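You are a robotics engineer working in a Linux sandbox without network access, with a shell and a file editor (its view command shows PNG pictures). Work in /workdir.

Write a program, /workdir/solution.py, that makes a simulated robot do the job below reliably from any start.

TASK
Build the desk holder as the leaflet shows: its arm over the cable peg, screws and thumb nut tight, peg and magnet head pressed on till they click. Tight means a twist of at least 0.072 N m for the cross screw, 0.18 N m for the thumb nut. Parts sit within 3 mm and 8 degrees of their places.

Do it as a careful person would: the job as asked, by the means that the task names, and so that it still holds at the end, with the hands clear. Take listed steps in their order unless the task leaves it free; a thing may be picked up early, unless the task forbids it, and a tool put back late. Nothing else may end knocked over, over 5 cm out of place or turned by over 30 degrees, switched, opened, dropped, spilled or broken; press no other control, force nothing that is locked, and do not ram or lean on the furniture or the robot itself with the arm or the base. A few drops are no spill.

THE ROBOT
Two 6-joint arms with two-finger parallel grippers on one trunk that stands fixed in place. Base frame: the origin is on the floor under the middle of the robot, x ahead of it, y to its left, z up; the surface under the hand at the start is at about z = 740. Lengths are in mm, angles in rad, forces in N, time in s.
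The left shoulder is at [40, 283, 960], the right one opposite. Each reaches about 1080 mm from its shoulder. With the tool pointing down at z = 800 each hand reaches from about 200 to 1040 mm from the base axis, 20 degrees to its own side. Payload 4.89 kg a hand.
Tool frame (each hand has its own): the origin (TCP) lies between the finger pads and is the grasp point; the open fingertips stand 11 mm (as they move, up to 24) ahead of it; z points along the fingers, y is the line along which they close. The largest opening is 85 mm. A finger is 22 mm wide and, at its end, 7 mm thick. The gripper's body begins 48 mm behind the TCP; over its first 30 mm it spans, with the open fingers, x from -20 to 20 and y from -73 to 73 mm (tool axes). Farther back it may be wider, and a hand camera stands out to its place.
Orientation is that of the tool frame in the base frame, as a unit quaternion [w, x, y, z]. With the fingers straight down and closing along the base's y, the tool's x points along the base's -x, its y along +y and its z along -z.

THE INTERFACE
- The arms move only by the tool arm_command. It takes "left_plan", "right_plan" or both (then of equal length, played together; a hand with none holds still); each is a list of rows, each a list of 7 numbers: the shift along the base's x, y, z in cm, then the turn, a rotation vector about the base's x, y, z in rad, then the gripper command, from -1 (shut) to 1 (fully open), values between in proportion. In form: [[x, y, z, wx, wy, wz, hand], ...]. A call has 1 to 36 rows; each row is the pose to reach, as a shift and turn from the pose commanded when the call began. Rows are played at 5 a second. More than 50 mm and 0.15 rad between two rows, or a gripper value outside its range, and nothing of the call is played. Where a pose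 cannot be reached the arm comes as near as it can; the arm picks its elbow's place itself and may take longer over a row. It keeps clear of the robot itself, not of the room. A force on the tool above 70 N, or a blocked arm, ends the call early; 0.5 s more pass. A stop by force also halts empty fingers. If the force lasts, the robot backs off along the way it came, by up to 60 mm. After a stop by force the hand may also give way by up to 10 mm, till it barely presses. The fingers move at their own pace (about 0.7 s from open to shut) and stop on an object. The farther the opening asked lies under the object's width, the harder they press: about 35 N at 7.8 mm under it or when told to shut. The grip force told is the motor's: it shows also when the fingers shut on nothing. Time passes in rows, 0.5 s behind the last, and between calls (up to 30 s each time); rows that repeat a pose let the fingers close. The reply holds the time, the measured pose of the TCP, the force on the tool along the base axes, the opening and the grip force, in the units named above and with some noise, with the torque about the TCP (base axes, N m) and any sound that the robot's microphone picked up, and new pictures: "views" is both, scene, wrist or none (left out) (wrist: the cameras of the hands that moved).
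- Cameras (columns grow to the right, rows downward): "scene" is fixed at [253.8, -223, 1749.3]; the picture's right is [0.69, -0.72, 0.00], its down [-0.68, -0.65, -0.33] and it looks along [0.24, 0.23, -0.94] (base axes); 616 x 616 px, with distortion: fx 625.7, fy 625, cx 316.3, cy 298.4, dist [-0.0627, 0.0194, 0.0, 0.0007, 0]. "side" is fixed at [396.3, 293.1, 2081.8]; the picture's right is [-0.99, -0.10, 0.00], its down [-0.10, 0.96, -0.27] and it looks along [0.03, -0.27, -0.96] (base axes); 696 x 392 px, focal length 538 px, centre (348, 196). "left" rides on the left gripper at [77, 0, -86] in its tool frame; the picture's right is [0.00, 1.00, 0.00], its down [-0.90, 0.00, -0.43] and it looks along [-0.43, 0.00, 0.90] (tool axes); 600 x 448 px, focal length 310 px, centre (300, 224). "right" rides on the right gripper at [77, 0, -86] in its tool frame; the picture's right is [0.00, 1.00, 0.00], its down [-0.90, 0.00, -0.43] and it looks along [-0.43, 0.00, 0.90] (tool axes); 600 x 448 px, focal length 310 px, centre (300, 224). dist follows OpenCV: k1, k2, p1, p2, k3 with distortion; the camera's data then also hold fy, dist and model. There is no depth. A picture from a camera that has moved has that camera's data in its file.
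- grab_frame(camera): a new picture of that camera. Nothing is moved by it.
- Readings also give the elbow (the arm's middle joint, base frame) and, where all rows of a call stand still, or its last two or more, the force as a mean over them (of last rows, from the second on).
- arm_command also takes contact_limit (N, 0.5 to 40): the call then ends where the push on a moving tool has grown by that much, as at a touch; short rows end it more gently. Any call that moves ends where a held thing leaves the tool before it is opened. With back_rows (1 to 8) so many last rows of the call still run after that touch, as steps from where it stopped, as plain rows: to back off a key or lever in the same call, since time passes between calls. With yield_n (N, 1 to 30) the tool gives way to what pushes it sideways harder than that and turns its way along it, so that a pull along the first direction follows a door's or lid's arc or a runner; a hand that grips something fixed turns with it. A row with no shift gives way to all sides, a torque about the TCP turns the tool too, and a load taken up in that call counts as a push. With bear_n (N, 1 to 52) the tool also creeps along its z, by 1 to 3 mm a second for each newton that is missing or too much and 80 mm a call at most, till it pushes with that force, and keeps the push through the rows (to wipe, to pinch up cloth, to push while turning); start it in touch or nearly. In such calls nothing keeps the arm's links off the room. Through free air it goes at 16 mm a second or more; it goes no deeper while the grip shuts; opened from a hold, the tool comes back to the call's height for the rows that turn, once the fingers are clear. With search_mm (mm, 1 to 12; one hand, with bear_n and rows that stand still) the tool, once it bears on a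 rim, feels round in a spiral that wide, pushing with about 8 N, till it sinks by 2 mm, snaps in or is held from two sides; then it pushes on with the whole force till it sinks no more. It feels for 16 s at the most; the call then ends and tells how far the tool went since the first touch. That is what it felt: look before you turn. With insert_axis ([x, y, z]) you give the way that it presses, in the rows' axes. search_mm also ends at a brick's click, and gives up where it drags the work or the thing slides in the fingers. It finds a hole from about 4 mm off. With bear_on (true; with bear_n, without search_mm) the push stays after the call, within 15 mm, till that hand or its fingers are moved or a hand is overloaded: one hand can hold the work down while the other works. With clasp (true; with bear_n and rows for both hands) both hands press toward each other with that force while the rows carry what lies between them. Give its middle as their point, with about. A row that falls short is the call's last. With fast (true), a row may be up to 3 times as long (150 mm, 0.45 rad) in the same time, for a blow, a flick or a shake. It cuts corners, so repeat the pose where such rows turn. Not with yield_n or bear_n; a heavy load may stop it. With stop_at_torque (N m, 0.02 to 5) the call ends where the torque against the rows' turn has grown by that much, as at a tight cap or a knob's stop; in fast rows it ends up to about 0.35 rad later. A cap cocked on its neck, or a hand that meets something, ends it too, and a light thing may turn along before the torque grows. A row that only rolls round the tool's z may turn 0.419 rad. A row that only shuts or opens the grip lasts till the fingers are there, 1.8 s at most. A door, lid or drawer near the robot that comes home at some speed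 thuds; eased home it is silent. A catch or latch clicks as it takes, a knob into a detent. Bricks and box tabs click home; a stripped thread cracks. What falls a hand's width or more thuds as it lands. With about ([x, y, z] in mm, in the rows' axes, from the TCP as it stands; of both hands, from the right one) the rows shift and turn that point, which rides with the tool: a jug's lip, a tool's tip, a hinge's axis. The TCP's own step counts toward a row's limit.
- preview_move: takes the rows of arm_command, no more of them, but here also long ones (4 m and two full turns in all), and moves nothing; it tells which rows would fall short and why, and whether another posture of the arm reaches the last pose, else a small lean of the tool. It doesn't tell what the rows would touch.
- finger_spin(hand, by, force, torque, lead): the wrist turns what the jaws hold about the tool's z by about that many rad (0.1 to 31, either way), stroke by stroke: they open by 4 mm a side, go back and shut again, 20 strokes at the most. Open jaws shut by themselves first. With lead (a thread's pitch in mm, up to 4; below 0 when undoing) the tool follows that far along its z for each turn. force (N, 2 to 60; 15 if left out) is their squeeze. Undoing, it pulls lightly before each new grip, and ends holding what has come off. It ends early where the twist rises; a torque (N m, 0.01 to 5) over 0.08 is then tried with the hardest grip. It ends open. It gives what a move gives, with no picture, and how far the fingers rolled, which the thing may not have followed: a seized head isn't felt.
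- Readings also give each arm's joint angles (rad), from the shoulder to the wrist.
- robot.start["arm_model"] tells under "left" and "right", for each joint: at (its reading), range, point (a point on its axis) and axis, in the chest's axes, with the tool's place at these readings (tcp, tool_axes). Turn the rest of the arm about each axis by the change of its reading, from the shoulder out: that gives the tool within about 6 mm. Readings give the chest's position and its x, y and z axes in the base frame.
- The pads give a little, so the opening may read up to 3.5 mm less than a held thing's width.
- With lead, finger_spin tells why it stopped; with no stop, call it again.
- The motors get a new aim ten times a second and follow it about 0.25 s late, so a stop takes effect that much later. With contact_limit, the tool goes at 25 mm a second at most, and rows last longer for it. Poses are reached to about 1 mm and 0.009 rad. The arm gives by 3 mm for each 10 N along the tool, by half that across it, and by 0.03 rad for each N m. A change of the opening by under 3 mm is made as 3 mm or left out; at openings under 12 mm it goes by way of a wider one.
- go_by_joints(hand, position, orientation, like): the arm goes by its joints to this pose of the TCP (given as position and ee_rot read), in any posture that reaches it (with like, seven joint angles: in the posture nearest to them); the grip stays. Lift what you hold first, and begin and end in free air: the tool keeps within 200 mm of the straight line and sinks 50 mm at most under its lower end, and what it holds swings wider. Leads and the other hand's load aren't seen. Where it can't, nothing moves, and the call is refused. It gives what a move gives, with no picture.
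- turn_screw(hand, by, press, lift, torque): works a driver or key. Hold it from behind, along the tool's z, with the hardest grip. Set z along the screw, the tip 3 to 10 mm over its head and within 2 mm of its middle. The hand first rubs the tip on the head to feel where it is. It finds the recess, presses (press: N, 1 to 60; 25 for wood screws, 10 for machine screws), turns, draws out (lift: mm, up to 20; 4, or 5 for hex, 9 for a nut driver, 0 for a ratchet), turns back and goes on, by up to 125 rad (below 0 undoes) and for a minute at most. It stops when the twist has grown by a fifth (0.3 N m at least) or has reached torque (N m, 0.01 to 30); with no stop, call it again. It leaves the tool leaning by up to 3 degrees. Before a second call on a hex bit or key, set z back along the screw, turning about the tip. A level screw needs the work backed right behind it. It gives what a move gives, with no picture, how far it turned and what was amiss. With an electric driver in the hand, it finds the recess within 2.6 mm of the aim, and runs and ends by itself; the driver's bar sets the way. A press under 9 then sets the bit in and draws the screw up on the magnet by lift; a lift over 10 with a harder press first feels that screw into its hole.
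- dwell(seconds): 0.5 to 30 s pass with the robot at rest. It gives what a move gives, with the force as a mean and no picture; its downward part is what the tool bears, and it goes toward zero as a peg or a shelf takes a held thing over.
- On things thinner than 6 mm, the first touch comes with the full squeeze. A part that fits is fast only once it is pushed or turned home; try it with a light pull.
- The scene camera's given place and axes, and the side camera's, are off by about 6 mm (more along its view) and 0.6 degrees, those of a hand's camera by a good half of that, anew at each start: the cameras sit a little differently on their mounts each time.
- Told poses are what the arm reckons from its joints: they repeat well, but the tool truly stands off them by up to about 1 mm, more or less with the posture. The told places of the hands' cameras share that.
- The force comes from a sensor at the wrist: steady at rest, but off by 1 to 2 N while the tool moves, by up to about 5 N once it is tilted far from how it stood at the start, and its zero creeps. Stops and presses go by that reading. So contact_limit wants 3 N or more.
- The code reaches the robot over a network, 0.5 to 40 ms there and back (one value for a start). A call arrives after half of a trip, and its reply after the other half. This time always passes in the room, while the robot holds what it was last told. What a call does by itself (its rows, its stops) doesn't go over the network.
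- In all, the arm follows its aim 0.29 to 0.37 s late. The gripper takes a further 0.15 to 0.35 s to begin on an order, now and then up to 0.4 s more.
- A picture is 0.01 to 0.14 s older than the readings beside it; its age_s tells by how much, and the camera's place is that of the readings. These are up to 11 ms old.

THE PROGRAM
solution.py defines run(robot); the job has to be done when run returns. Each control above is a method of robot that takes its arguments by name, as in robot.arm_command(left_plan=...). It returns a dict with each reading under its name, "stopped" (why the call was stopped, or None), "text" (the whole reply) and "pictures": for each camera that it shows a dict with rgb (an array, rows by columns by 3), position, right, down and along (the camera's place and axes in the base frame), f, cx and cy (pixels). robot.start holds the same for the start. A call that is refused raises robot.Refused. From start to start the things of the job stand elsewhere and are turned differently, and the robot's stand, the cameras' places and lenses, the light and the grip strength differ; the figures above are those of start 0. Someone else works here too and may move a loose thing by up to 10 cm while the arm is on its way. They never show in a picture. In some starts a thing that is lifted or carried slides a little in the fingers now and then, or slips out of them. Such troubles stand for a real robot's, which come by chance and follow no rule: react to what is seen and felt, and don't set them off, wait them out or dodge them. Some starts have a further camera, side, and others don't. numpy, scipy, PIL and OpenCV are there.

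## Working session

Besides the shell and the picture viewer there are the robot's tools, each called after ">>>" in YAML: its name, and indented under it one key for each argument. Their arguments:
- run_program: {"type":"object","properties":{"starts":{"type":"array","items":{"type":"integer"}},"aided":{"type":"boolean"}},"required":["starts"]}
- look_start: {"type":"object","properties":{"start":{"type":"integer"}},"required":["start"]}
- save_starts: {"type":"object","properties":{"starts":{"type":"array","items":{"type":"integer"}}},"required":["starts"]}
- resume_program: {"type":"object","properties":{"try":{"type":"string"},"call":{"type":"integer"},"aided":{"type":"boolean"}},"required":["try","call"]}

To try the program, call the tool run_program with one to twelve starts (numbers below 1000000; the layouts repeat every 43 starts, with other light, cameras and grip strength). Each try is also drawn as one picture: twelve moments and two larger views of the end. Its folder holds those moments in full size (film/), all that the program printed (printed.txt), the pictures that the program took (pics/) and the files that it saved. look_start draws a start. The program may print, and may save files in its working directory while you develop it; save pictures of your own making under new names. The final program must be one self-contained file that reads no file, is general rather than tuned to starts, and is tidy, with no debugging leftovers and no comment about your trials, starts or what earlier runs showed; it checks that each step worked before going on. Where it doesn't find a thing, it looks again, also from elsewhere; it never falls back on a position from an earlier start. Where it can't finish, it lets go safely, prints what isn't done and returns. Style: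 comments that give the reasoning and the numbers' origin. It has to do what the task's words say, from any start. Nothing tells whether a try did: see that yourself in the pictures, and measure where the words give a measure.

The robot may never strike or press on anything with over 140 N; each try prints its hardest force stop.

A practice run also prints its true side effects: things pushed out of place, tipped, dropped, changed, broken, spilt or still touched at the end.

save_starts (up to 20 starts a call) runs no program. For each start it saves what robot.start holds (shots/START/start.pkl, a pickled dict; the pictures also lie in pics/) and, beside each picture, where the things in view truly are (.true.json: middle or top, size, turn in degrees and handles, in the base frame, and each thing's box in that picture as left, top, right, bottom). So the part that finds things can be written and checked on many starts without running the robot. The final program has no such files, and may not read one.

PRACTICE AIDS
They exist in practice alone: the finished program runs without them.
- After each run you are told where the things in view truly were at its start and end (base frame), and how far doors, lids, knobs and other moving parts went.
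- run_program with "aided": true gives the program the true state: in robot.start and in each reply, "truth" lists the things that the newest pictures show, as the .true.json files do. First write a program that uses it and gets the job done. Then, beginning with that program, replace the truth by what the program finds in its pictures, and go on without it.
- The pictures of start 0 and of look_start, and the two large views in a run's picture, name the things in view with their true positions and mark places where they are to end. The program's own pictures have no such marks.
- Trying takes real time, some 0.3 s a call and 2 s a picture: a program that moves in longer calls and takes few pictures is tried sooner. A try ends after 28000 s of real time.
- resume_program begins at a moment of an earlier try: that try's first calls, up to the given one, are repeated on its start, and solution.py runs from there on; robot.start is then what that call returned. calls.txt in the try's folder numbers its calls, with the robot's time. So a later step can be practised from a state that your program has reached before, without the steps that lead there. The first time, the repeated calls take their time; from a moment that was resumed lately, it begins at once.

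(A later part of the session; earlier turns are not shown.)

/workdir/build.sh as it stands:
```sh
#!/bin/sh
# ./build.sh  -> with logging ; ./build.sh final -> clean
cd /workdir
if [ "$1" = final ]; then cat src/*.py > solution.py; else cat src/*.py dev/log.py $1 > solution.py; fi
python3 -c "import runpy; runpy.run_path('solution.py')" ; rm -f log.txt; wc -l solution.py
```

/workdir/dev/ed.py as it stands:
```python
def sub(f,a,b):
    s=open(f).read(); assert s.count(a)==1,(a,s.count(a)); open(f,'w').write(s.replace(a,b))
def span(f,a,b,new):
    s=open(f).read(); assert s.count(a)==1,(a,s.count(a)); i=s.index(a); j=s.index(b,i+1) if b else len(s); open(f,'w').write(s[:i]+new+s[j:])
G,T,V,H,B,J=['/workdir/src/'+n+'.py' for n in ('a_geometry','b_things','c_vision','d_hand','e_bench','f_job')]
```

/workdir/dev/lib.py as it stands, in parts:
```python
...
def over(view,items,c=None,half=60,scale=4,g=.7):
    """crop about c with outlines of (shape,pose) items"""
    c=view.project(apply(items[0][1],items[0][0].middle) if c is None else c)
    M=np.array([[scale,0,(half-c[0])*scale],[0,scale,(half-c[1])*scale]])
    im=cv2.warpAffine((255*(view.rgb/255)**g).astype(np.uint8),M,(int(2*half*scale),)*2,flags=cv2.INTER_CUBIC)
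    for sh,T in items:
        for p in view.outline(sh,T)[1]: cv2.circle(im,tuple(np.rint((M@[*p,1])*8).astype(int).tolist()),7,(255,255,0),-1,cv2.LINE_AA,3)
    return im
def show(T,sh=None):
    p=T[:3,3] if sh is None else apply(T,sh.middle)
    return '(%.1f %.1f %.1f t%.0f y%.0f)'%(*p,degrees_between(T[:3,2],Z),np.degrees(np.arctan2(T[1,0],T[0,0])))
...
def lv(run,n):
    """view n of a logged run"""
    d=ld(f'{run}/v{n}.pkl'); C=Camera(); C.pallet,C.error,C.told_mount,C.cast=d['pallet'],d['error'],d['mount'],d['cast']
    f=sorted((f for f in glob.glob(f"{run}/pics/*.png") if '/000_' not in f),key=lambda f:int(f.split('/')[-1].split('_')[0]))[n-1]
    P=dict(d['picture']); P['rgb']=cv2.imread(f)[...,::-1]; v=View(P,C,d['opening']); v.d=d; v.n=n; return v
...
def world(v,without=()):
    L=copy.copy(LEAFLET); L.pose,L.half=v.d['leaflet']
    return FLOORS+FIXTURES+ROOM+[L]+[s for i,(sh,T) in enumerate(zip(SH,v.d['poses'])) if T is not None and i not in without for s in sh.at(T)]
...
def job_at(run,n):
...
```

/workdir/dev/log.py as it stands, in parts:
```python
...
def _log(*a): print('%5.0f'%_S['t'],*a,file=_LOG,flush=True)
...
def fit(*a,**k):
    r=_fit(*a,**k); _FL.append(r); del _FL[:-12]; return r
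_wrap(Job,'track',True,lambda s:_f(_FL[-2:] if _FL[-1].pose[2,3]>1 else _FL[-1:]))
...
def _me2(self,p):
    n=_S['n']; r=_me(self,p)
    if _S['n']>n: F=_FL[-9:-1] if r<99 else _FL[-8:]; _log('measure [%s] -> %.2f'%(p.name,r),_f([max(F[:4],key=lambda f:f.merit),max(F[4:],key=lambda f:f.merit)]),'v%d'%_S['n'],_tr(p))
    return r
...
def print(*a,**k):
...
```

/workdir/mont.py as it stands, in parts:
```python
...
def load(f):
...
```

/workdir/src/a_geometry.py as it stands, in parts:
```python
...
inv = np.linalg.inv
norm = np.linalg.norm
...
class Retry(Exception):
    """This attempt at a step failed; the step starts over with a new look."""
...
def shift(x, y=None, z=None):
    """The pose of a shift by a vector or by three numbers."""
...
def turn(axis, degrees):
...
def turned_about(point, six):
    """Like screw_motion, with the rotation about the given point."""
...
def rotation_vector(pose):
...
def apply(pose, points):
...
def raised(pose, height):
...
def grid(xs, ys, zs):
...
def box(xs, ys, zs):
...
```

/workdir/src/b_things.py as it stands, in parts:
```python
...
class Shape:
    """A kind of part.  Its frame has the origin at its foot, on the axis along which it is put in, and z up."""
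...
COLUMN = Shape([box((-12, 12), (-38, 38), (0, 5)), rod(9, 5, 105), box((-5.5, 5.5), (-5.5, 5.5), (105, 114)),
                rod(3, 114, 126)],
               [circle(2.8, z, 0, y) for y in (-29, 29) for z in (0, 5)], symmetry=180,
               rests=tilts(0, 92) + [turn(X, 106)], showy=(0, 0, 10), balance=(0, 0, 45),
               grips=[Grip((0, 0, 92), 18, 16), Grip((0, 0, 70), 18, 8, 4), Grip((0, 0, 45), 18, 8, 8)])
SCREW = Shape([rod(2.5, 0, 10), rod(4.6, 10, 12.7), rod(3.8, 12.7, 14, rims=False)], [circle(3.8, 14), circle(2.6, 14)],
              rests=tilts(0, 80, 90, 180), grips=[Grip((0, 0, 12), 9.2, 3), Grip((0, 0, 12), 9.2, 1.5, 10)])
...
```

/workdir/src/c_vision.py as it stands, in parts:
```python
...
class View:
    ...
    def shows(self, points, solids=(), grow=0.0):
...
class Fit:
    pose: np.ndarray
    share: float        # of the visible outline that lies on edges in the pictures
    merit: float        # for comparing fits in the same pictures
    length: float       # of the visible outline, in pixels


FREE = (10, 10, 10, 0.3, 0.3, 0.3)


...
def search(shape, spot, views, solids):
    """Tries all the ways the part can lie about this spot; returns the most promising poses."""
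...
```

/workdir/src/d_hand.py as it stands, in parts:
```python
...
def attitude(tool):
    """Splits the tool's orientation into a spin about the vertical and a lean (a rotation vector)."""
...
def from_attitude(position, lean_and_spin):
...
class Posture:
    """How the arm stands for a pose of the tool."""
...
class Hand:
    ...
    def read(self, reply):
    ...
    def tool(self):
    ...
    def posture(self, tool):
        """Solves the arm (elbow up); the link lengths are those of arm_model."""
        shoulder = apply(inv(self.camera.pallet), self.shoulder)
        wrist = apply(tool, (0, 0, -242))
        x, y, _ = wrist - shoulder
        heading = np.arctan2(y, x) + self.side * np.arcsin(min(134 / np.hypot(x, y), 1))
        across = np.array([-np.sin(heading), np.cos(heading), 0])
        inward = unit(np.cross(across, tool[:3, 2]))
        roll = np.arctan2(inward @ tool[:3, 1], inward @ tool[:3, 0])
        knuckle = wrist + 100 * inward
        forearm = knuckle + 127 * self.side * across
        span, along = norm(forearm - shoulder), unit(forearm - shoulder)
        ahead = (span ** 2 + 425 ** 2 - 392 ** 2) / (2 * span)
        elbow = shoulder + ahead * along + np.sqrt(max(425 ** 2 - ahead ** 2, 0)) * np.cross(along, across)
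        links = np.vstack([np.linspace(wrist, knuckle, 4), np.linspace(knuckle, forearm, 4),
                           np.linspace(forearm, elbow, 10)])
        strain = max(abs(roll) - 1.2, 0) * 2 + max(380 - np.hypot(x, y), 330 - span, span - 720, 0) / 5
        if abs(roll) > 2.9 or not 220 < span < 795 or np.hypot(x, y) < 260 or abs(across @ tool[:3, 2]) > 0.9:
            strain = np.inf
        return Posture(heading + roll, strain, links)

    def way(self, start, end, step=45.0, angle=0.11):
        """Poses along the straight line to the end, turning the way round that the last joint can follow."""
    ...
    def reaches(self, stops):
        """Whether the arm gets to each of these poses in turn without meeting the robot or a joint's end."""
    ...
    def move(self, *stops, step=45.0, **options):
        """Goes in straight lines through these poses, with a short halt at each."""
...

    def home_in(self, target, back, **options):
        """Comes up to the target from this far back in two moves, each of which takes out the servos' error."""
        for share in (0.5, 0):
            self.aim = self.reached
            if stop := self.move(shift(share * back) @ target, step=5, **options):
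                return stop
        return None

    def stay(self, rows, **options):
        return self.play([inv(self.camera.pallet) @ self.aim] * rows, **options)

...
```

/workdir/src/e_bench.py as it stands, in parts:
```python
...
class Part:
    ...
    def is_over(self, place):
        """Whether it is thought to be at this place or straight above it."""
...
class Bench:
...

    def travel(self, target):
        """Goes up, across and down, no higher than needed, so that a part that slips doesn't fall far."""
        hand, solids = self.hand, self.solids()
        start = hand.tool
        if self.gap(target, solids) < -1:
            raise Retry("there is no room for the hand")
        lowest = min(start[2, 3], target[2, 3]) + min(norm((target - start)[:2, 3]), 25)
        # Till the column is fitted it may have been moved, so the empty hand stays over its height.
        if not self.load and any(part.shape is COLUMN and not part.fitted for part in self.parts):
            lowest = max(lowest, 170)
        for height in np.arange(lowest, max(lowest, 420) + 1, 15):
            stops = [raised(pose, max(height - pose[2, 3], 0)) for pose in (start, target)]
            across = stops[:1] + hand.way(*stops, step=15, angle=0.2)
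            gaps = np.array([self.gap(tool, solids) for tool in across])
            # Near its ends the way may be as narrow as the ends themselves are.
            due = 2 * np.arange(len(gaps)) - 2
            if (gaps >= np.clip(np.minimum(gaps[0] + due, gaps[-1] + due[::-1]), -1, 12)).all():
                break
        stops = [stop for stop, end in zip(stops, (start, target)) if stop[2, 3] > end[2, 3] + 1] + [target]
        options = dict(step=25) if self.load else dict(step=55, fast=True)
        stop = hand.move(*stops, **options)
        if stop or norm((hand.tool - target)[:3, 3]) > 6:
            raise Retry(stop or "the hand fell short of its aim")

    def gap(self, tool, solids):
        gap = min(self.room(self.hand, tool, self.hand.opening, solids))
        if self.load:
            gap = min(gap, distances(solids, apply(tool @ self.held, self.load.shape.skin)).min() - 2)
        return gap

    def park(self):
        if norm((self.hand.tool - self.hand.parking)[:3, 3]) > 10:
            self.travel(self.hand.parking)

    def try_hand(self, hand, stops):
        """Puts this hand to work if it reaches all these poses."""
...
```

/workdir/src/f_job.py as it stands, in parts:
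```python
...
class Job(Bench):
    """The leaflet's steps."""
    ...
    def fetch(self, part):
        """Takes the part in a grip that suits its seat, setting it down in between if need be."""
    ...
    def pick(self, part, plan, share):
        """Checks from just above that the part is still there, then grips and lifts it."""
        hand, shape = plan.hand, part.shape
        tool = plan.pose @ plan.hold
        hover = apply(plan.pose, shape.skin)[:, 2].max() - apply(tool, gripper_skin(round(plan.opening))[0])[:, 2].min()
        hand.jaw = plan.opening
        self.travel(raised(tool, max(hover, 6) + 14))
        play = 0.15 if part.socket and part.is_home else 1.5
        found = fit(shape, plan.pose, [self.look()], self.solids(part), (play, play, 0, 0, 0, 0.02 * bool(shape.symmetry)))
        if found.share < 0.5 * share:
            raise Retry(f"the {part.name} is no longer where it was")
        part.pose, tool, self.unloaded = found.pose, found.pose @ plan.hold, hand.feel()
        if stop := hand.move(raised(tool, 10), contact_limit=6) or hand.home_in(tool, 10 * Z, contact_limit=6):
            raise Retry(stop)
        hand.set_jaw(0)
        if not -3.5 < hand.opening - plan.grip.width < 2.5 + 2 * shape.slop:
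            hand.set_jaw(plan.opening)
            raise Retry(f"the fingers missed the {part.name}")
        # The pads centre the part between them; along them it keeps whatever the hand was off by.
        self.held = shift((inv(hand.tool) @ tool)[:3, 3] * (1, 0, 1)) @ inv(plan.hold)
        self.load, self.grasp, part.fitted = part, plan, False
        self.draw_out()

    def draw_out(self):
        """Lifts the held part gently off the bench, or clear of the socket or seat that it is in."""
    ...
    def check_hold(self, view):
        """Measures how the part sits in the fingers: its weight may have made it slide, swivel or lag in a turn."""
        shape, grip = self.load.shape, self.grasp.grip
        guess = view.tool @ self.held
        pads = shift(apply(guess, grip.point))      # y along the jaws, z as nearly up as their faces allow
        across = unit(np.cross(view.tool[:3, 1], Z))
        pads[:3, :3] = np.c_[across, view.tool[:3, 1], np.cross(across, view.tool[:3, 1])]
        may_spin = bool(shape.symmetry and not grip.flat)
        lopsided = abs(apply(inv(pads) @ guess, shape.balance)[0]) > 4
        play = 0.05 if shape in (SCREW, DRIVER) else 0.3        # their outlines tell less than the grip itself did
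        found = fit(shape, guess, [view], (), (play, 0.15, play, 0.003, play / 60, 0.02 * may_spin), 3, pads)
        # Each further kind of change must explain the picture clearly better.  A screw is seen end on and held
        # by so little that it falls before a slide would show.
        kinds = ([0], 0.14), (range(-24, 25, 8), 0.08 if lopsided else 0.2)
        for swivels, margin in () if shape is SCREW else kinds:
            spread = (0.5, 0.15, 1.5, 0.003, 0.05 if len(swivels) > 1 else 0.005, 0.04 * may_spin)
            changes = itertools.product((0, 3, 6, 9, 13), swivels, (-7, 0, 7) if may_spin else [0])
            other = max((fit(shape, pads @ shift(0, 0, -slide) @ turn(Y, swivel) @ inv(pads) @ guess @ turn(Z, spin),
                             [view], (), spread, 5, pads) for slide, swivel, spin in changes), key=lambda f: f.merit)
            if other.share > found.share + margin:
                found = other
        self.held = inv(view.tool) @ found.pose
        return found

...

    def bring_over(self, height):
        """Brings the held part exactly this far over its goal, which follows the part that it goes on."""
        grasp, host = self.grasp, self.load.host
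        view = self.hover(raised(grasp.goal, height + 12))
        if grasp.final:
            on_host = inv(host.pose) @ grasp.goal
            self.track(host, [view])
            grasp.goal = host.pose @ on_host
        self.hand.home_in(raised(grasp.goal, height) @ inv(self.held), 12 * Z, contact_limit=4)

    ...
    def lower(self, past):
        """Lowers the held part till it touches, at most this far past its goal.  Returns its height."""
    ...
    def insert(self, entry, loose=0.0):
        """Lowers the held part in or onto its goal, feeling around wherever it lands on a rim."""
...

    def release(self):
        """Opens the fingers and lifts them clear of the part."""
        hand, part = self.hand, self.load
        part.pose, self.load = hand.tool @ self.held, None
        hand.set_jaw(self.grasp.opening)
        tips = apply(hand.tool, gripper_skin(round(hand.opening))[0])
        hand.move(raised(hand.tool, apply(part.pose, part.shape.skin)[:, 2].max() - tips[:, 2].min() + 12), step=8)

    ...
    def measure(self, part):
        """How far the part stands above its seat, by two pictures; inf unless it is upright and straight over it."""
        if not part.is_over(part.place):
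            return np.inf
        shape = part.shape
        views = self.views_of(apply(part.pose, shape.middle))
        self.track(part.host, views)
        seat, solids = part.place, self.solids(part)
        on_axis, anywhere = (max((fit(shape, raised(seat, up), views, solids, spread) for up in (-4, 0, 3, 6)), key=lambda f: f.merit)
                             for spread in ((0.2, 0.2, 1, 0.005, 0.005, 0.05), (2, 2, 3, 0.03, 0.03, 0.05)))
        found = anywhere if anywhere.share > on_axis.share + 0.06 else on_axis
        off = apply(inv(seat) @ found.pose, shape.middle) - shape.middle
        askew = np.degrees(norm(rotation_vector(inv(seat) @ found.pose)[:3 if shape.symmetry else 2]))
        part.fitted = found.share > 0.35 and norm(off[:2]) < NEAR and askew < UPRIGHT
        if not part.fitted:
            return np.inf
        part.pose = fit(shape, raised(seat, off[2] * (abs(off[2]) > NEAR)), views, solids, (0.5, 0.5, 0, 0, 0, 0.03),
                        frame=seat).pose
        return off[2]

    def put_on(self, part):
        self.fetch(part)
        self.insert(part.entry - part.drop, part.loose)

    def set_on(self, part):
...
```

```bash
cd /workdir
cat > /tmp/e.py <<'E'
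exec(open('/workdir/dev/ed.py').read())
span(H,"    def home_in(","    def stay(",'''    def trim(self, turning):
        """Takes some of the servos' steady error out of the next move.

        They make no turn under 0.009 rad, so the orientation is only trimmed for a move that turns anyway.
        """
        error = np.r_[(self.reached - self.aim)[:3, 3], turning * rotation_vector(self.reached @ inv(self.aim))]
        self.aim = turned_about(self.aim[:3, 3], 0.4 * error) @ self.aim

    def home_in(self, target, height, point, **options):
        """Comes down to the target from this height, so that this point of the tool frame arrives exactly."""
        self.trim(turning=False)
        if stop := self.move(raised(target, height / 2), step=5, **options):
            return stop
        self.trim(turning=False)
        return self.move(shift((target - self.tool)[:3, :3] @ point) @ target, step=5, **options)

''')
sub(H,'''        strain = max(abs(roll) - 1.2, 0) * 2 + max(380 - np.hypot(x, y), 330 - span, span - 720, 0) / 5
        if abs(roll) > 2.9 or not 220 < span < 795 or np.hypot(x, y) < 260 or abs(across @ tool[:3, 2]) > 0.9:
            strain = np.inf
        return Posture(heading + roll, strain, links)
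''','''        gap = self.gap_to_robot(np.vstack([links, apply(tool, grid([0], [0], (-80, -160)))]))
        strain = max(abs(roll) - 1.2, 0) * 2 + max(380 - np.hypot(x, y), 330 - span, span - 720, 120 - 2 * gap, 0) / 5
        if (abs(roll) > 2.9 or not 220 < span < 795 or np.hypot(x, y) < 260 or abs(across @ tool[:3, 2]) > 0.9
                or gap < 0):
            strain = np.inf
        return Posture(heading + roll, strain, links)

    def gap_to_robot(self, points):
        """How far these points of the arm's middle line keep from where preview_move begins to refuse them:
        near the other arm's shoulder, and near the plate that carries both."""
        x, y, z = apply(self.camera.pallet, points).T
        shoulder = norm([x - 142, y + 309 * self.side, np.maximum(890 - z, 0)], axis=0) - 132
        plate = np.hypot(np.maximum(x - 141, 0), np.maximum(z - 786, 0)) - 97
        return min(shoulder.min(), plate.min())
''')
sub(J,"hand.home_in(tool, 10 * Z, contact_limit=6)","hand.home_in(tool, 10, 20 * Z, contact_limit=6)")
sub(J,"inv(self.held), 12 * Z, contact_limit=4)","inv(self.held), 12, self.held[:3, 3], contact_limit=4)")
span(B,"    def travel(","    def gap(",'''    def travel(self, target):
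        """Goes up, across and down, no higher than needed, so that a part that slips doesn't fall far."""
        hand, solids = self.hand, self.solids()
        if self.gap(target, solids) < -1:
            raise Retry("there is no room for the hand")
        for stops in self.routes(hand.tool, target):
            across = stops[:1] + [pose for a, b in zip(stops, stops[1:]) for pose in hand.way(a, b, 15, 0.2)]
            gaps = np.array([self.gap(tool, solids) for tool in across])
            # Near its ends the way may be as narrow as the ends themselves are.
            due = 2 * np.arange(len(gaps)) - 2
            roomy = (gaps >= np.clip(np.minimum(gaps[0] + due, gaps[-1] + due[::-1]), -1, 12)).all()
            stops = [stop for stop in stops if min(norm(stop - end) for end in (hand.tool, target)) > 1] + [target]
            if roomy and hand.reaches(stops):
                break
        else:
            raise Retry("there is no way for the hand")
        hand.trim(turning=True)
        stop = hand.move(*stops, **(dict(step=25) if self.load else dict(step=55, fast=True)))
        if stop or norm((hand.tool - target)[:3, 3]) > 6:
            raise Retry(stop or "the hand fell short of its aim")

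    def routes(self, start, target):
        """Ways from over the start to over the target, the lowest first."""
        lowest = min(start[2, 3], target[2, 3]) + min(norm((target - start)[:2, 3]), 25)
        # Till the column is fitted it may have been moved, so the empty hand stays over its height.
        if not self.load and any(part.shape is COLUMN and not part.fitted for part in self.parts):
            lowest = max(lowest, 170)
        # Where the robot's own body bars the straight way, the hand goes round by the pallet's middle.
        for by_middle, step in ((False, 15), (True, 60)):
            for height in np.arange(lowest, max(lowest, 435) + 1, step):
                first, last = (raised(pose, max(height - pose[2, 3], 0)) for pose in (start, target))
                middle = from_attitude((40, 0, max(height, 300)), attitude(last) * (0.5, 0.5, 1))
                yield [first, middle, last] if by_middle else [first, last]

''')
E
python3 /tmp/e.py; cat > dev/x4.py <<'E'

def _exp(self):
    c=self.column; self.fetch(c); hand=self.hand
    self.bring_over(5); goal=self.grasp.goal
    def at(): return (hand.tool@self.held-goal)[:3,3]
    def ft():
        r=[]
        for _ in range(3): hand.read(hand.robot.dwell(seconds=.5)); r.append(np.r_[hand.force,hand.torque])
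        return np.mean(r,0)
    for ax in (X,Y):
        for o in (0,.5,-.5,1,-1,1.5,-1.5):
            hand.move(raised(goal,12)@inv(self.held),step=5)
            hand.home_in(shift(o*ax)@raised(goal,5)@inv(self.held),7,self.held[:3,3]); a=at(); z=ft()
            self.lower(1.5); w=ft()-z; L=(hand.tool@self.held-hand.tool)[2,3]
            _log('TOUCH',(o*ax)[:2],a[:2].round(1),at().round(1),w[:3].round(1),np.round([(L*w[0]-1e3*w[4])/w[2],(1e3*w[3]+L*w[1])/w[2]]))
    hand.move(raised(goal,12)@inv(self.held),step=5)
    self.insert(3); self.release(); self.measure(c)
Job.steps=lambda self:[("finding the parts",self.get_ready),("exp",lambda:_exp(self))]
E
./build.sh dev/x4.py
```

```text
1848 solution.py
```

>>> run_program:
  starts: [36,18,9]
  aided: true

```text
start 36: the program ran to its end; ended at 304 s after 261 calls; force stops 0; side effects: none; picture: runs/024_start36/film.png
truly, at the start (base frame, mm): flanged column middle [325.0, 229.0, 815.0], turned -84.0 degrees; foot cover middle [247.0, 350.0, 759.0], turned 12.0 degrees; holder arm middle [460.0, -10.0, 773.0], turned -90.0 degrees; nylon washer middle [345.0, -10.0, 762.0], turned -90.0 degrees; cross screw middle [365.0, 290.0, 771.0], turned -90.0 degrees; cross screw middle [365.0, 240.0, 771.0], turned -90.0 degrees; thumb nut middle [552.0, 120.0, 753.0], turned -96.0 degrees; magnet head middle [541.0, -149.0, 761.0], turned 18.0 degrees; cable peg middle [302.0, -82.0, 764.0], turned -169.0 degrees; cross screwdriver middle [403.0, 378.0, 854.0], turned 81.0 degrees; desk holder leaflet middle [708.0, 95.0, 873.0], turned -86.0 degrees; green-sealed box middle [498.0, 585.0, 807.0], turned -90.0 degrees; red-sealed box middle [556.0, 583.0, 807.0], turned -90.0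 degrees; weighted base middle [425.0, 120.0, 758.0], turned -90.0 degrees; blue-sealed box middle [614.0, 585.0, 807.0], turned -90.0 degrees; desk holder pallet middle [385.0, 120.0, 781.0], turned -90.0 degrees
truly, at the end (base frame, mm): flanged column middle [450.0, 120.0, 824.0], turned -90.0 degrees; foot cover middle [247.0, 350.0, 759.0], turned 12.0 degrees; holder arm middle [460.0, -10.0, 773.0], turned -90.0 degrees; nylon washer middle [345.0, -10.0, 762.0], turned -90.0 degrees; cross screw middle [365.0, 290.0, 771.0], turned -90.0 degrees; cross screw middle [365.0, 240.0, 771.0], turned -90.0 degrees; thumb nut middle [552.0, 120.0, 753.0], turned -97.0 degrees; magnet head middle [541.0, -149.0, 761.0], turned 18.0 degrees; cable peg middle [302.0, -82.0, 764.0], turned -169.0 degrees; green-sealed box middle [498.0, 585.0, 807.0], turned -90.0 degrees; red-sealed box middle [556.0, 583.0, 807.0], turned -90.0 degrees; blue-sealed box middle [614.0, 585.0, 807.0], turned -90.0 degrees; cross screwdriver middle [403.0, 379.0, 854.0], turned 81.0 degrees; orange-sealed box middle [672.0, 583.0, 807.0], turned -90.0 degrees; ribbed foam stand middle [585.0, 585.0, 757.0], turned -90.0 degrees
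truly, parts that move: export carton back bottom flap turns from 90 (shut) to 0 (open) degrees: 0 at the start, 0 to 0 on the way, 0 at the end
The desk holder is built.

start 18: the program ran to its end; ended at 315 s after 259 calls; force stops 0; side effects: none; picture: runs/024_start18/film.png
truly, at the start (base frame, mm): flanged column middle [403.0, 68.0, 815.0], turned 92.0 degrees; foot cover middle [431.0, 213.0, 759.0], turned -105.0 degrees; holder arm middle [610.0, -110.0, 773.0], turned -90.0 degrees; nylon washer middle [495.0, -110.0, 762.0], turned -90.0 degrees; cross screw middle [515.0, 190.0, 771.0], turned -90.0 degrees; cross screw middle [515.0, 140.0, 771.0], turned -90.0 degrees; thumb nut middle [687.0, -85.0, 759.0], turned 134.0 degrees; magnet head middle [542.0, -296.0, 759.0], turned 47.0 degrees; cable peg middle [384.0, -136.0, 764.0], turned 39.0 degrees; cross screwdriver middle [553.0, 278.0, 854.0], turned 81.0 degrees; green-sealed box middle [648.0, 485.0, 807.0], turned -90.0 degrees; weighted base middle [575.0, 20.0, 758.0], turned -90.0 degrees; red-sealed box middle [706.0, 483.0, 807.0], turned -90.0 degrees; desk holder pallet middle [535.0, 20.0, 781.0], turned -90.0 degrees; blue-sealed box middle [764.0, 485.0, 807.0], turned -90.0 degrees; desk holder leaflet middle [865.0, 11.0, 873.0], turned -95.0 degrees
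truly, at the end (base frame, mm): flanged column middle [600.0, 20.0, 824.0], turned 90.0 degrees; foot cover middle [431.0, 213.0, 759.0], turned -105.0 degrees; holder arm middle [610.0, -110.0, 773.0], turned -90.0 degrees; nylon washer middle [495.0, -110.0, 762.0], turned -90.0 degrees; cross screw middle [515.0, 190.0, 771.0], turned -90.0 degrees; thumb nut middle [687.0, -85.0, 759.0], turned 134.0 degrees; magnet head middle [542.0, -296.0, 758.0], turned 47.0 degrees; cable peg middle [384.0, -136.0, 764.0], turned 39.0 degrees; red-sealed box middle [706.0, 483.0, 807.0], turned -90.0 degrees
truly, parts that move: export carton back bottom flap turns from 90 (shut) to 0 (open) degrees: 0 at the start, 0 to 0 on the way, 0 at the end
The desk holder is built.

start 9: the program ran to its end; ended at 266 s after 241 calls; force stops 0; side effects: none; picture: runs/024_start9/film.png
truly, at the start (base frame, mm): flanged column middle [539.0, 219.0, 815.0], turned -106.0 degrees; foot cover middle [286.0, 209.0, 759.0], turned 69.0 degrees; holder arm middle [460.0, -110.0, 773.0], turned -90.0 degrees; nylon washer middle [345.0, -110.0, 762.0], turned -90.0 degrees; cross screw middle [365.0, 190.0, 771.0], turned -90.0 degrees; cross screw middle [365.0, 140.0, 771.0], turned -90.0 degrees; thumb nut middle [329.0, -41.0, 759.0], turned -62.0 degrees; magnet head middle [281.0, -266.0, 761.0], turned -57.0 degrees; cable peg middle [588.0, -6.0, 752.0], turned -142.0 degrees; blue-sealed box middle [614.0, 485.0, 807.0], turned -90.0 degrees; red-sealed box middle [556.0, 483.0, 807.0], turned -90.0 degrees; cross screwdriver middle [403.0, 278.0, 854.0], turned 81.0 degrees; desk holder leaflet middle [698.0, -57.0, 873.0], turned -94.0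 degrees; orange-sealed box middle [672.0, 483.0, 807.0], turned -90.0 degrees; green-sealed box middle [498.0, 485.0, 807.0], turned -90.0 degrees; ribbed foam stand middle [585.0, 485.0, 757.0], turned -90.0 degrees
truly, at the end (base frame, mm): flanged column middle [450.0, 20.0, 824.0], turned -90.0 degrees; foot cover middle [286.0, 209.0, 759.0], turned 69.0 degrees; holder arm middle [460.0, -110.0, 773.0], turned -90.0 degrees; nylon washer middle [345.0, -110.0, 762.0], turned -90.0 degrees; thumb nut middle [329.0, -41.0, 759.0], turned -62.0 degrees; magnet head middle [281.0, -266.0, 761.0], turned -57.0 degrees; cable peg middle [588.0, -6.0, 752.0], turned -142.0 degrees; green-sealed box middle [498.0, 485.0, 807.0], turned -90.0 degrees; red-sealed box middle [556.0, 483.0, 807.0], turned -90.0 degrees; export carton back bottom flap middle [496.0, 735.0, 751.0], turned to 0.0 degrees (shut 90.0, open 0.0); export carton right bottom flap middle [500.0, 705.0, 744.0], turned to -0.0 degrees (shut 90.0, open 0.0); blue-sealed box middle [614.0, 485.0, 807.0], turned -90.0 degrees; export carton right wall middle [610.0, 705.0, 744.0], turned to 2.0 degrees (shut 90.0, open 0.0); export carton back wall middle [610.0, 735.0, 751.0], turned to 178.0 degrees (shut 90.0, open 0.0); orange-sealed box middle [672.0, 483.0, 807.0], turned -90.0 degrees; ribbed foam stand middle [585.0, 485.0, 757.0], turned -90.0 degrees
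truly, parts that move: export carton back bottom flap turns from 90 (shut) to 0 (open) degrees: 0 at the start, 0 to 0 on the way, 0 at the end; export carton right bottom flap turns from 90 (shut) to 0 (open) degrees: -0 at the start, -0 to -0 on the way, -0 at the end; export carton right wall turns from 90 (shut) to 0 (open) degrees: 2 at the start, 2 to 2 on the way, 2 at the end; export carton back wall turns from 90 (shut) to 0 (open) degrees: 178 at the start, 178 to 178 on the way, 178 at the end
The desk holder is built.
```

```bash
cd /workdir && for s in 36 18 9; do grep -E "TOUCH|check_hold|measure|Trace|Error" runs/024_start$s/log.txt | cut -c7-120 | tr -s ' '; done
```

```text
check_hold v17 d [-0.27 -0.29 0.13] [ 0.16 -0.03 -0.07] fit(65.8 0.3 25.4 t0.1 y0.0) s0.68 m402
TOUCH [0. 0.] [0.1 0.5] [ 0.5 -0.3 -0.7] [-0.7 -1.7 4.7] [ 8. 33.]
TOUCH [0.5 0. ] [-0.2 0.7] [ 0.4 -0.4 0.2] [-0.5 -0.4 -0. ] [-3496. -746.]
TOUCH [-0.5 -0. ] [-0.6 0.4] [-0.2 0.2 1. ] [ 1.9 -1.5 2.9] [10. 11.]
TOUCH [1. 0.] [1. 0.8] [1.2 0.8 2.1] [ 0.3 -0.2 4. ] [-14. 8.]
TOUCH [-1. -0.] [-1.3 -0.4] [-0.1 -0.4 -0.6] [0.1 0.4 3.3] [ -1. -51.]
TOUCH [1.5 0. ] [ 1. -0.4] [ 1.2 -0.3 1.9] [-0.8 0.3 2.8] [ 68. -67.]
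TOUCH [-1.5 -0. ] [-1.8 -0.5] [-1.8 -0.6 2.4] [-0.7 0.2 3.5] [ 40. -25.]
TOUCH [0. 0.] [-0.3 -0.1] [-0. -0.6 -0.9] [-0.3 0.4 5.6] [ -2. -31.]
TOUCH [0. 0.5] [0.3 0.7] [0.2 0.7 1.8] [ 0.2 -0.3 3.2] [-37. 7.]
TOUCH [-0. -0.5] [-0.1 -0.1] [ 0.2 -0.2 -0.4] [0.3 0.1 0.1] [-311. -134.]
TOUCH [0. 1.] [0.5 1.2] [0.5 1.2 1.8] [-0.2 -0.5 3.4] [-5. 32.]
TOUCH [-0. -1.] [-0.3 -0.9] [ 0.2 -0.7 -0.9] [0.3 0.3 3.8] [-24. -19.]
TOUCH [0. 1.5] [0. 1.4] [0.3 1.7 1.7] [ 0.1 -0.2 3. ] [-24. 15.]
TOUCH [-0. -1.5] [ 0.2 -0.8] [ 0. -0.9 -1. ] [ 0.6 -0.9 3. ] [-36. 48.]
check_hold v18 d [-0.42 0.29 0.12] [-0.19 -0.11 -0.59] fit(65.8 0.7 25.7 t0.2 y0.6) s0.68 m407
measure [column] -> -0.86 [fit(65.5 0.4 8.1 t0.2 y0.4) s0.77 m893 fit(65.5 0.2 8.8 t0.2 y0.3) s0.74 m908] v20 true
check_hold v17 d [0.45 0.09 0.13] [-0.02 0.32 0.11] fit(65.3 0.6 26.2 t0.4 y-0.1) s0.70 m402
TOUCH [0. 0.] [0.1 0.3] [ 0.3 -0.2 -0.1] [1.3 0.3 3.3] [-102. -6.]
TOUCH [0.5 0. ] [0.4 0.2] [ 0.8 0.4 -0.2] [ 0.3 -0.6 3. ] [-31. 65.]
TOUCH [-0.5 -0. ] [-0.1 0. ] [ 0.2 -0.3 0.5] [ 2.3 -0.7 -0.4] [-58. 7.]
TOUCH [1. 0.] [1.4 0.3] [1.5 0.6 3. ] [0.1 0.4 2.6] [-26. 4.]
TOUCH [-1. -0.] [-0.8 0.4] [-1. 0.1 2.8] [0.4 0.1 3.2] [-44. 22.]
TOUCH [1.5 0. ] [ 1.7 -0. ] [ 1.8 -0.4 2.8] [0.1 0.2 3.4] [-14. 17.]
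TOUCH [-1.5 -0. ] [-2. 0.2] [-1.7 0. 2.7] [-0.4 0. 3.9] [ 2. -16.]
TOUCH [0. 0.] [-0.3 0.6] [ 0.7 -0.5 -0. ] [-0.3 1.7 4.8] [-14. -95.]
TOUCH [0. 0.5] [-0.1 0.3] [ 0.3 -0.1 -0.3] [-0.2 -0.1 4.4] [-8. 13.]
TOUCH [-0. -0.5] [ 0.2 -0.5] [ 0.4 -0.1 -0. ] [ 1.1 -0.4 2.9] [-35. 43.]
TOUCH [0. 1.] [0.4 1.6] [0.1 1.6 2.8] [ 1.1 -0.4 3.1] [-72. 49.]
TOUCH [-0. -1.] [-0.4 -1.5] [-0.4 -1.5 2.7] [0.1 0.2 3.5] [-20. -15.]
TOUCH [0. 1.5] [0.6 1.8] [0.6 1.7 2.5] [-0.2 -0.3 3.3] [-1. 45.]
TOUCH [-0. -1.5] [-0.6 -1.6] [-0.3 -1.6 2.7] [-0.4 0.3 4.9] [-8. 4.]
check_hold v18 d [ 0.68 -0.17 0.03] [ 0.11 0.44 -0.01] fit(64.4 0.4 24.9 t0.3 y-0.4) s0.70 m397
measure [column] -> -0.08 [fit(65.0 0.2 8.9 t0.1 y0.3) s0.74 m931 fit(65.0 0.2 8.9 t0.0 y0.2) s0.74 m928] v20 true
check_hold v13 d [0.48 0.43 0.06] [-0.16 0.25 0.13] fit(64.8 -0.5 25.8 t0.0 y179.7) s0.60 m317
TOUCH [0. 0.] [0.3 0.2] [0.2 0.1 0.4] [-0.4 -0.4 2.9] [-6. 15.]
TOUCH [0.5 0. ] [ 0.6 -0.9] [ 0.1 -0.2 0.6] [-0.5 -0. 3.8] [ 8. -6.]
TOUCH [-0.5 -0. ] [-0.7 0.2] [-0.4 0.2 0.8] [0.9 0.1 3.5] [-55. -19.]
TOUCH [1. 0.] [0.6 0.1] [0.7 0.3 3.5] [-0.4 -0.5 3.2] [16. 15.]
TOUCH [-1. -0.] [-1.1 0. ] [-0.2 -0.2 0.5] [1.3 1.4 4.4] [-43. -35.]
TOUCH [1.5 0. ] [1.1 0. ] [ 1.3 -0.1 3.3] [0.3 0.5 3.2] [-30. -51.]
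TOUCH [-1.5 -0. ] [-1.7 0.2] [-1.9 0.1 3.7] [-0.1 -0.5 3.7] [-8. 21.]
TOUCH [0. 0.] [0.1 0.4] [-0.1 0.3 0.3] [ 0.4 -0.1 3.5] [-64. -5.]
TOUCH [0. 0.5] [0.2 0.8] [0.1 0.2 0.4] [-0.1 0.1 3.7] [-28. -6.]
TOUCH [-0. -0.5] [-0.3 -0.5] [-0. 0.1 0.5] [ 0.1 -0.3 4.2] [-28. 6.]
TOUCH [0. 1.] [-0.1 1.3] [0. 1.5 3.4] [-0.1 -0.1 3.3] [-11. 16.]
TOUCH [-0. -1.] [ 0. -0.7] [-0.2 0. 2.4] [-1.6 1.3 3.4] [ -2. -19.]
TOUCH [0. 1.5] [-0.3 1.1] [-0.3 0.7 0.8] [ 0.4 -2.9 3.3] [-38. 33.]
TOUCH [-0. -1.5] [ 0.2 -1.4] [-0.3 -1.3 3.2] [ 0.1 -0.2 3.9] [-28. -4.]
check_hold v14 d [ 0.58 0.3 -0.18] [ 0.05 0.42 -0.68] fit(64.8 -0.1 25.8 t0.5 y-179.4) s0.65 m373
measure [column] -> 0.37 [fit(65.4 0.6 9.4 t0.1 y0.1) s0.75 m945 fit(65.4 0.6 9.3 t0.1 y0.1) s0.75 m943] v16 true(
```

```bash
cd /workdir
cat > /tmp/e.py <<'E'
exec(open('/workdir/dev/ed.py').read())
sub(J,'''    def bring_over(self, height):
''','''    def bring_over(self, height, aside=(0, 0)):
''')
sub(J,"self.hand.home_in(raised(grasp.goal, height) @ inv(self.held), 12,","self.hand.home_in(shift(*aside, height) @ grasp.goal @ inv(self.held), 12,")
sub(J,'''    def release(self):''','''    def tap_in(self):
        """Sets the column in its pocket, trying again a little aside.  Dragged over the rim, it would swivel."""
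        for aside in [(0, 0), (-0.6, 0), (0.6, 0), (0, -0.6), (0, 0.6)]:     # the pocket has 0.8 mm of play each way
            self.bring_over(self.column.entry + 2, aside)
            if self.lower(past=1.5) < self.column.entry / 2:
                return
            self.draw_out()
        raise Retry("the column would not go in")

    def release(self):''')
sub(J,'''        self.insert(part.entry - part.drop, part.loose)
''','''        if part is self.column:
            self.tap_in()
        else:
            self.insert(part.entry - part.drop, part.loose)
''')
span(J,"        on_axis, anywhere = (","        off = apply(inv(seat)",'''
        def best(offsets, spread):
            return max((fit(shape, shift(offset) @ seat, views, solids, spread) for offset in offsets), key=Fit.rank)

        on_axis = best(grid([0], [0], (-4, 0, 3, 6)), (0.2, 0.2, 1, 0.005, 0.005, 0.05))
        anywhere = best(grid((-3, 0, 3), (-3, 0, 3), (-3, 1, 5)), (2, 2, 3, 0.03, 0.03, 0.05))
        found = anywhere if anywhere.share > on_axis.share + 0.06 else on_axis
''')
sub(V,'''    length: float       # of the visible outline, in pixels
''','''    length: float       # of the visible outline, in pixels

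    def rank(self):
        return self.merit
''')
import re
for f in (V,B,J):
    s=open(f).read(); s=s.replace("key=lambda f: f.merit","key=Fit.rank"); open(f,'w').write(s)
sub('/workdir/dev/log.py',"F=_FL[-9:-1] if r<99 else _FL[-8:]","F=_FL[-32:-1] if r<99 else _FL[-31:]")
sub('/workdir/dev/log.py',"del _FL[:-12]","del _FL[:-40]")
E
python3 /tmp/e.py; cat dev/meas.py | head -30; cat > /tmp/a.py <<'E'
exec(open('/workdir/dev/lib.py').read())
import re
def test(r,only=None):
  for l in open(r+'/log.txt'):
    m=re.search(r'measure \[(.*?)\] -> (\S+).* v(\d+) (true.*)',l)
    if not m or only and m[1] not in only: continue
    n=int(m[3]); j,v=job_at(r,n); vs=[lv(r,n-1),v]; j.views_of=lambda *a:vs
    P=[p for p in j.parts if p.name==m[1] and p.pose is not None and p.is_over(p.place)][-1]
    t=time.time(); h=j.measure(P); print(r[-7:],m[1],m[2],'%.2f'%h,m[4][-16:],'%.1fs'%(time.time()-t))
test('runs/020_start36'); test('runs/020_start21'); test('runs/020_start3')
E
python3 /tmp/a.py
```

```text
import re
def measures(pattern,name):
    for r in sorted(glob.glob(pattern)):
        vs=None
        for l in open(r+'/log.txt'):
            if m:=re.search(r'track .*\[v(\d+) v(\d+)\]',l): vs=int(m[1]),int(m[2])
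            elif m:=re.search(r'measure \[%s\] -> (\S+) fit\((\S+) (\S+)'%name,l): yield r,vs,float(m[1]),float(m[3])
start36 cable peg 0.80 0.88 true(12 0 14 t0) 0.7s
start36 column 1.78 inf true(66 4 74 t2) 0.6s
start36 screw inf inf t0)(61 34 16 t0) 0.5s
start36 screw inf inf t0)(61 34 16 t0) 0.4s
start36 screw inf inf 0)(63 28 16 t15) 0.5s
start21 cable peg 4.67 4.60 true(11 1 18 t2) 0.7s
start21 cable peg 0.47 0.46 true(12 1 14 t0) 0.7s
start21 column -0.21 -0.21 true(65 0 72 t0) 0.7s
start21 screw -0.38 -0.35 t0)(65 29 16 t0) 0.5s
start21 screw 0.44 0.39 t0)(65 29 16 t0) 0.5s
start21 screw -4.09 -3.99 t0)(65 29 12 t0) 0.5s
start21 screw -4.00 -4.02 t0)(65 29 12 t0) 0.5s
start21 foot cover -0.23 -0.24 true(65 0 17 t0) 0.5s
start21 arm -1.07 -1.07 ue(39 -0 127 t3) 0.6s
start21 washer 1.02 1.01 rue(65 1 127 t3) 0.4s
start21 thumb nut -0.12 -0.09 ue(65 -0 136 t0) 0.5s
start21 magnet head 1.26 1.17 rue(13 0 141 t3) 0.6s
_start3 cable peg 1.00 1.04 true(11 1 14 t2) 0.7s
_start3 column -0.03 -0.04 true(64 1 72 t0) 0.6s
_start3 screw 0.47 0.47 t0)(64 29 15 t0) 0.5s
_start3 screw 0.00 -0.16 t0)(65 29 15 t0) 0.5s
_start3 screw -3.68 -3.42 t0)(65 30 11 t0) 0.5s
_start3 screw -4.47 -4.40 t0)(65 30 11 t0) 0.5s
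_start3 foot cover 0.42 0.58 true(65 1 16 t0) 0.5s
_start3 arm -0.11 -0.61 rue(39 1 126 t3) 0.6s
_start3 washer 0.46 0.18 rue(65 2 126 t3) 0.4s
_start3 thumb nut 0.01 -0.07 rue(65 1 135 t0) 0.5s
_start3 magnet head 1.41 1.28 rue(13 1 140 t3) 0.6s
```

```bash
cd /workdir && cat > /tmp/a.py <<'E'
exec(open('/workdir/dev/lib.py').read())
ims=[]
for r in ('runs/019_start14','runs/019_start15','runs/020_start36'):
    L=[]
    for n in range(25,min(last(r),90)):
        v=lv(r,n)
        for t in v.d['truth'] or []:
            if t['name'].endswith('screw') and t['tilt']>10:
                c=apply(inv(v.camera.pallet),t['centre'])
                if v.shows(c[None])[0]: L.append((norm(c-v.eye),n,v,c))
    L.sort(key=lambda x:x[0]); print(r,[(n,int(d)) for d,n,_,_ in L][:14],L[0][3])
    for d,n,v,c in L[:3]+L[len(L)//2:][:1]: ims.append(over(v,[],c,half=50,scale=3))
cv2.imwrite('v/o.png',np.vstack([np.hstack(ims[i:i+4]) for i in range(0,12,4)])[...,::-1])
E
python3 /tmp/a.py
```

```text
runs/019_start14 [(50, 154), (52, 166), (68, 172), (66, 176), (75, 191), (49, 203), (84, 217), (88, 217), (86, 222), (78, 223), (82, 223), (80, 224), (64, 225), (74, 226)] [42.56 62.9  10.48]
runs/019_start15 [(36, 148), (38, 161), (79, 163), (64, 199), (35, 204), (65, 205), (60, 213), (37, 227), (77, 233), (81, 243), (78, 243), (80, 257), (61, 263), (76, 282)] [41.66 64.27 10.31]
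runs/020_start36 [(39, 169), (41, 171), (38, 191), (40, 245), (49, 376), (44, 424), (43, 448), (42, 481)] [62.67 28.18 16.3 ]
```

View /workdir/v/o.png

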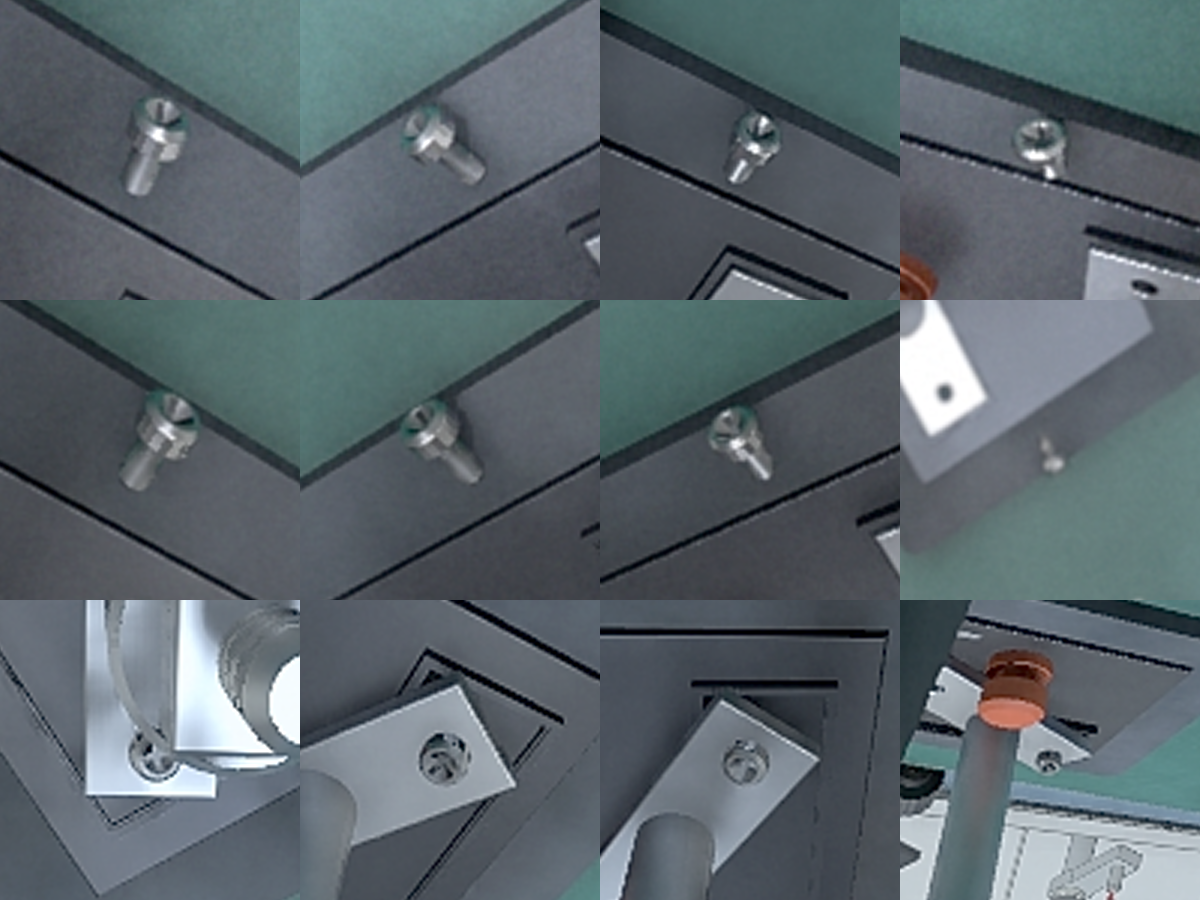

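```bash
cd /workdir && cat > /tmp/a.py <<'E'
exec(open('/workdir/dev/lib.py').read())
ims=[]
for r,ns,c in (('runs/019_start14',(50,52,68,66,75,49),(42.5,63,10.5)),('runs/019_start15',(36,38,79,64,35,65),(41.7,64.3,10.3))):
    vs=[lv(r,n) for n in ns]
    for z in (4,5,6,7,8,9):
        N=Shape([],[]) if 0 else Shape([box((-68,68),(-70,70),(z-.1,z))]); f=fit(N,shift(40,0,0),vs,world(vs[0])[10:],(.3,.3,0,0,0,.003),2); print(z,round(f.share,2),end='; ')
    F=[fit(SCREW,shift(c)@turn(Z,y)@turn(Y,75)@shift(0,0,-7),vs) for y in range(0,360,20)]
    f=max(F,key=Fit.rank); print(show(f.pose,SCREW),f.share,[round(fit(SCREW,f.pose,[v],(),np.zeros(6)).share,2) for v in vs])
    ims+=[over(v,[(SCREW,f.pose)] ,half=20,scale=5) for v in vs]+[over(v,[],c,half=20,scale=5) for v in vs]
cv2.imwrite('v/o.png',np.vstack([np.hstack(ims[i:i+6]) for i in range(0,24,6)])[...,::-1])
E
python3 /tmp/a.py
```

```text
4 0.25; 5 0.33; 6 0.46; 7 0.61; 8 0.57; 9 0.43; (42.4 63.0 10.1 t72 y100) 0.42866059809359486 [np.float64(0.38), np.float64(0.4), np.float64(0.47), np.float64(0.48), np.float64(0.37), np.float64(0.37)]
4 0.22; 5 0.34; 6 0.51; 7 0.67; 8 0.52; 9 0.33; (41.8 65.1 10.3 t71 y81) 0.436867732586411 [np.float64(0.47), np.float64(0.4), np.float64(0.37), np.float64(0.38), np.float64(0.48), np.float64(0.37)]
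```

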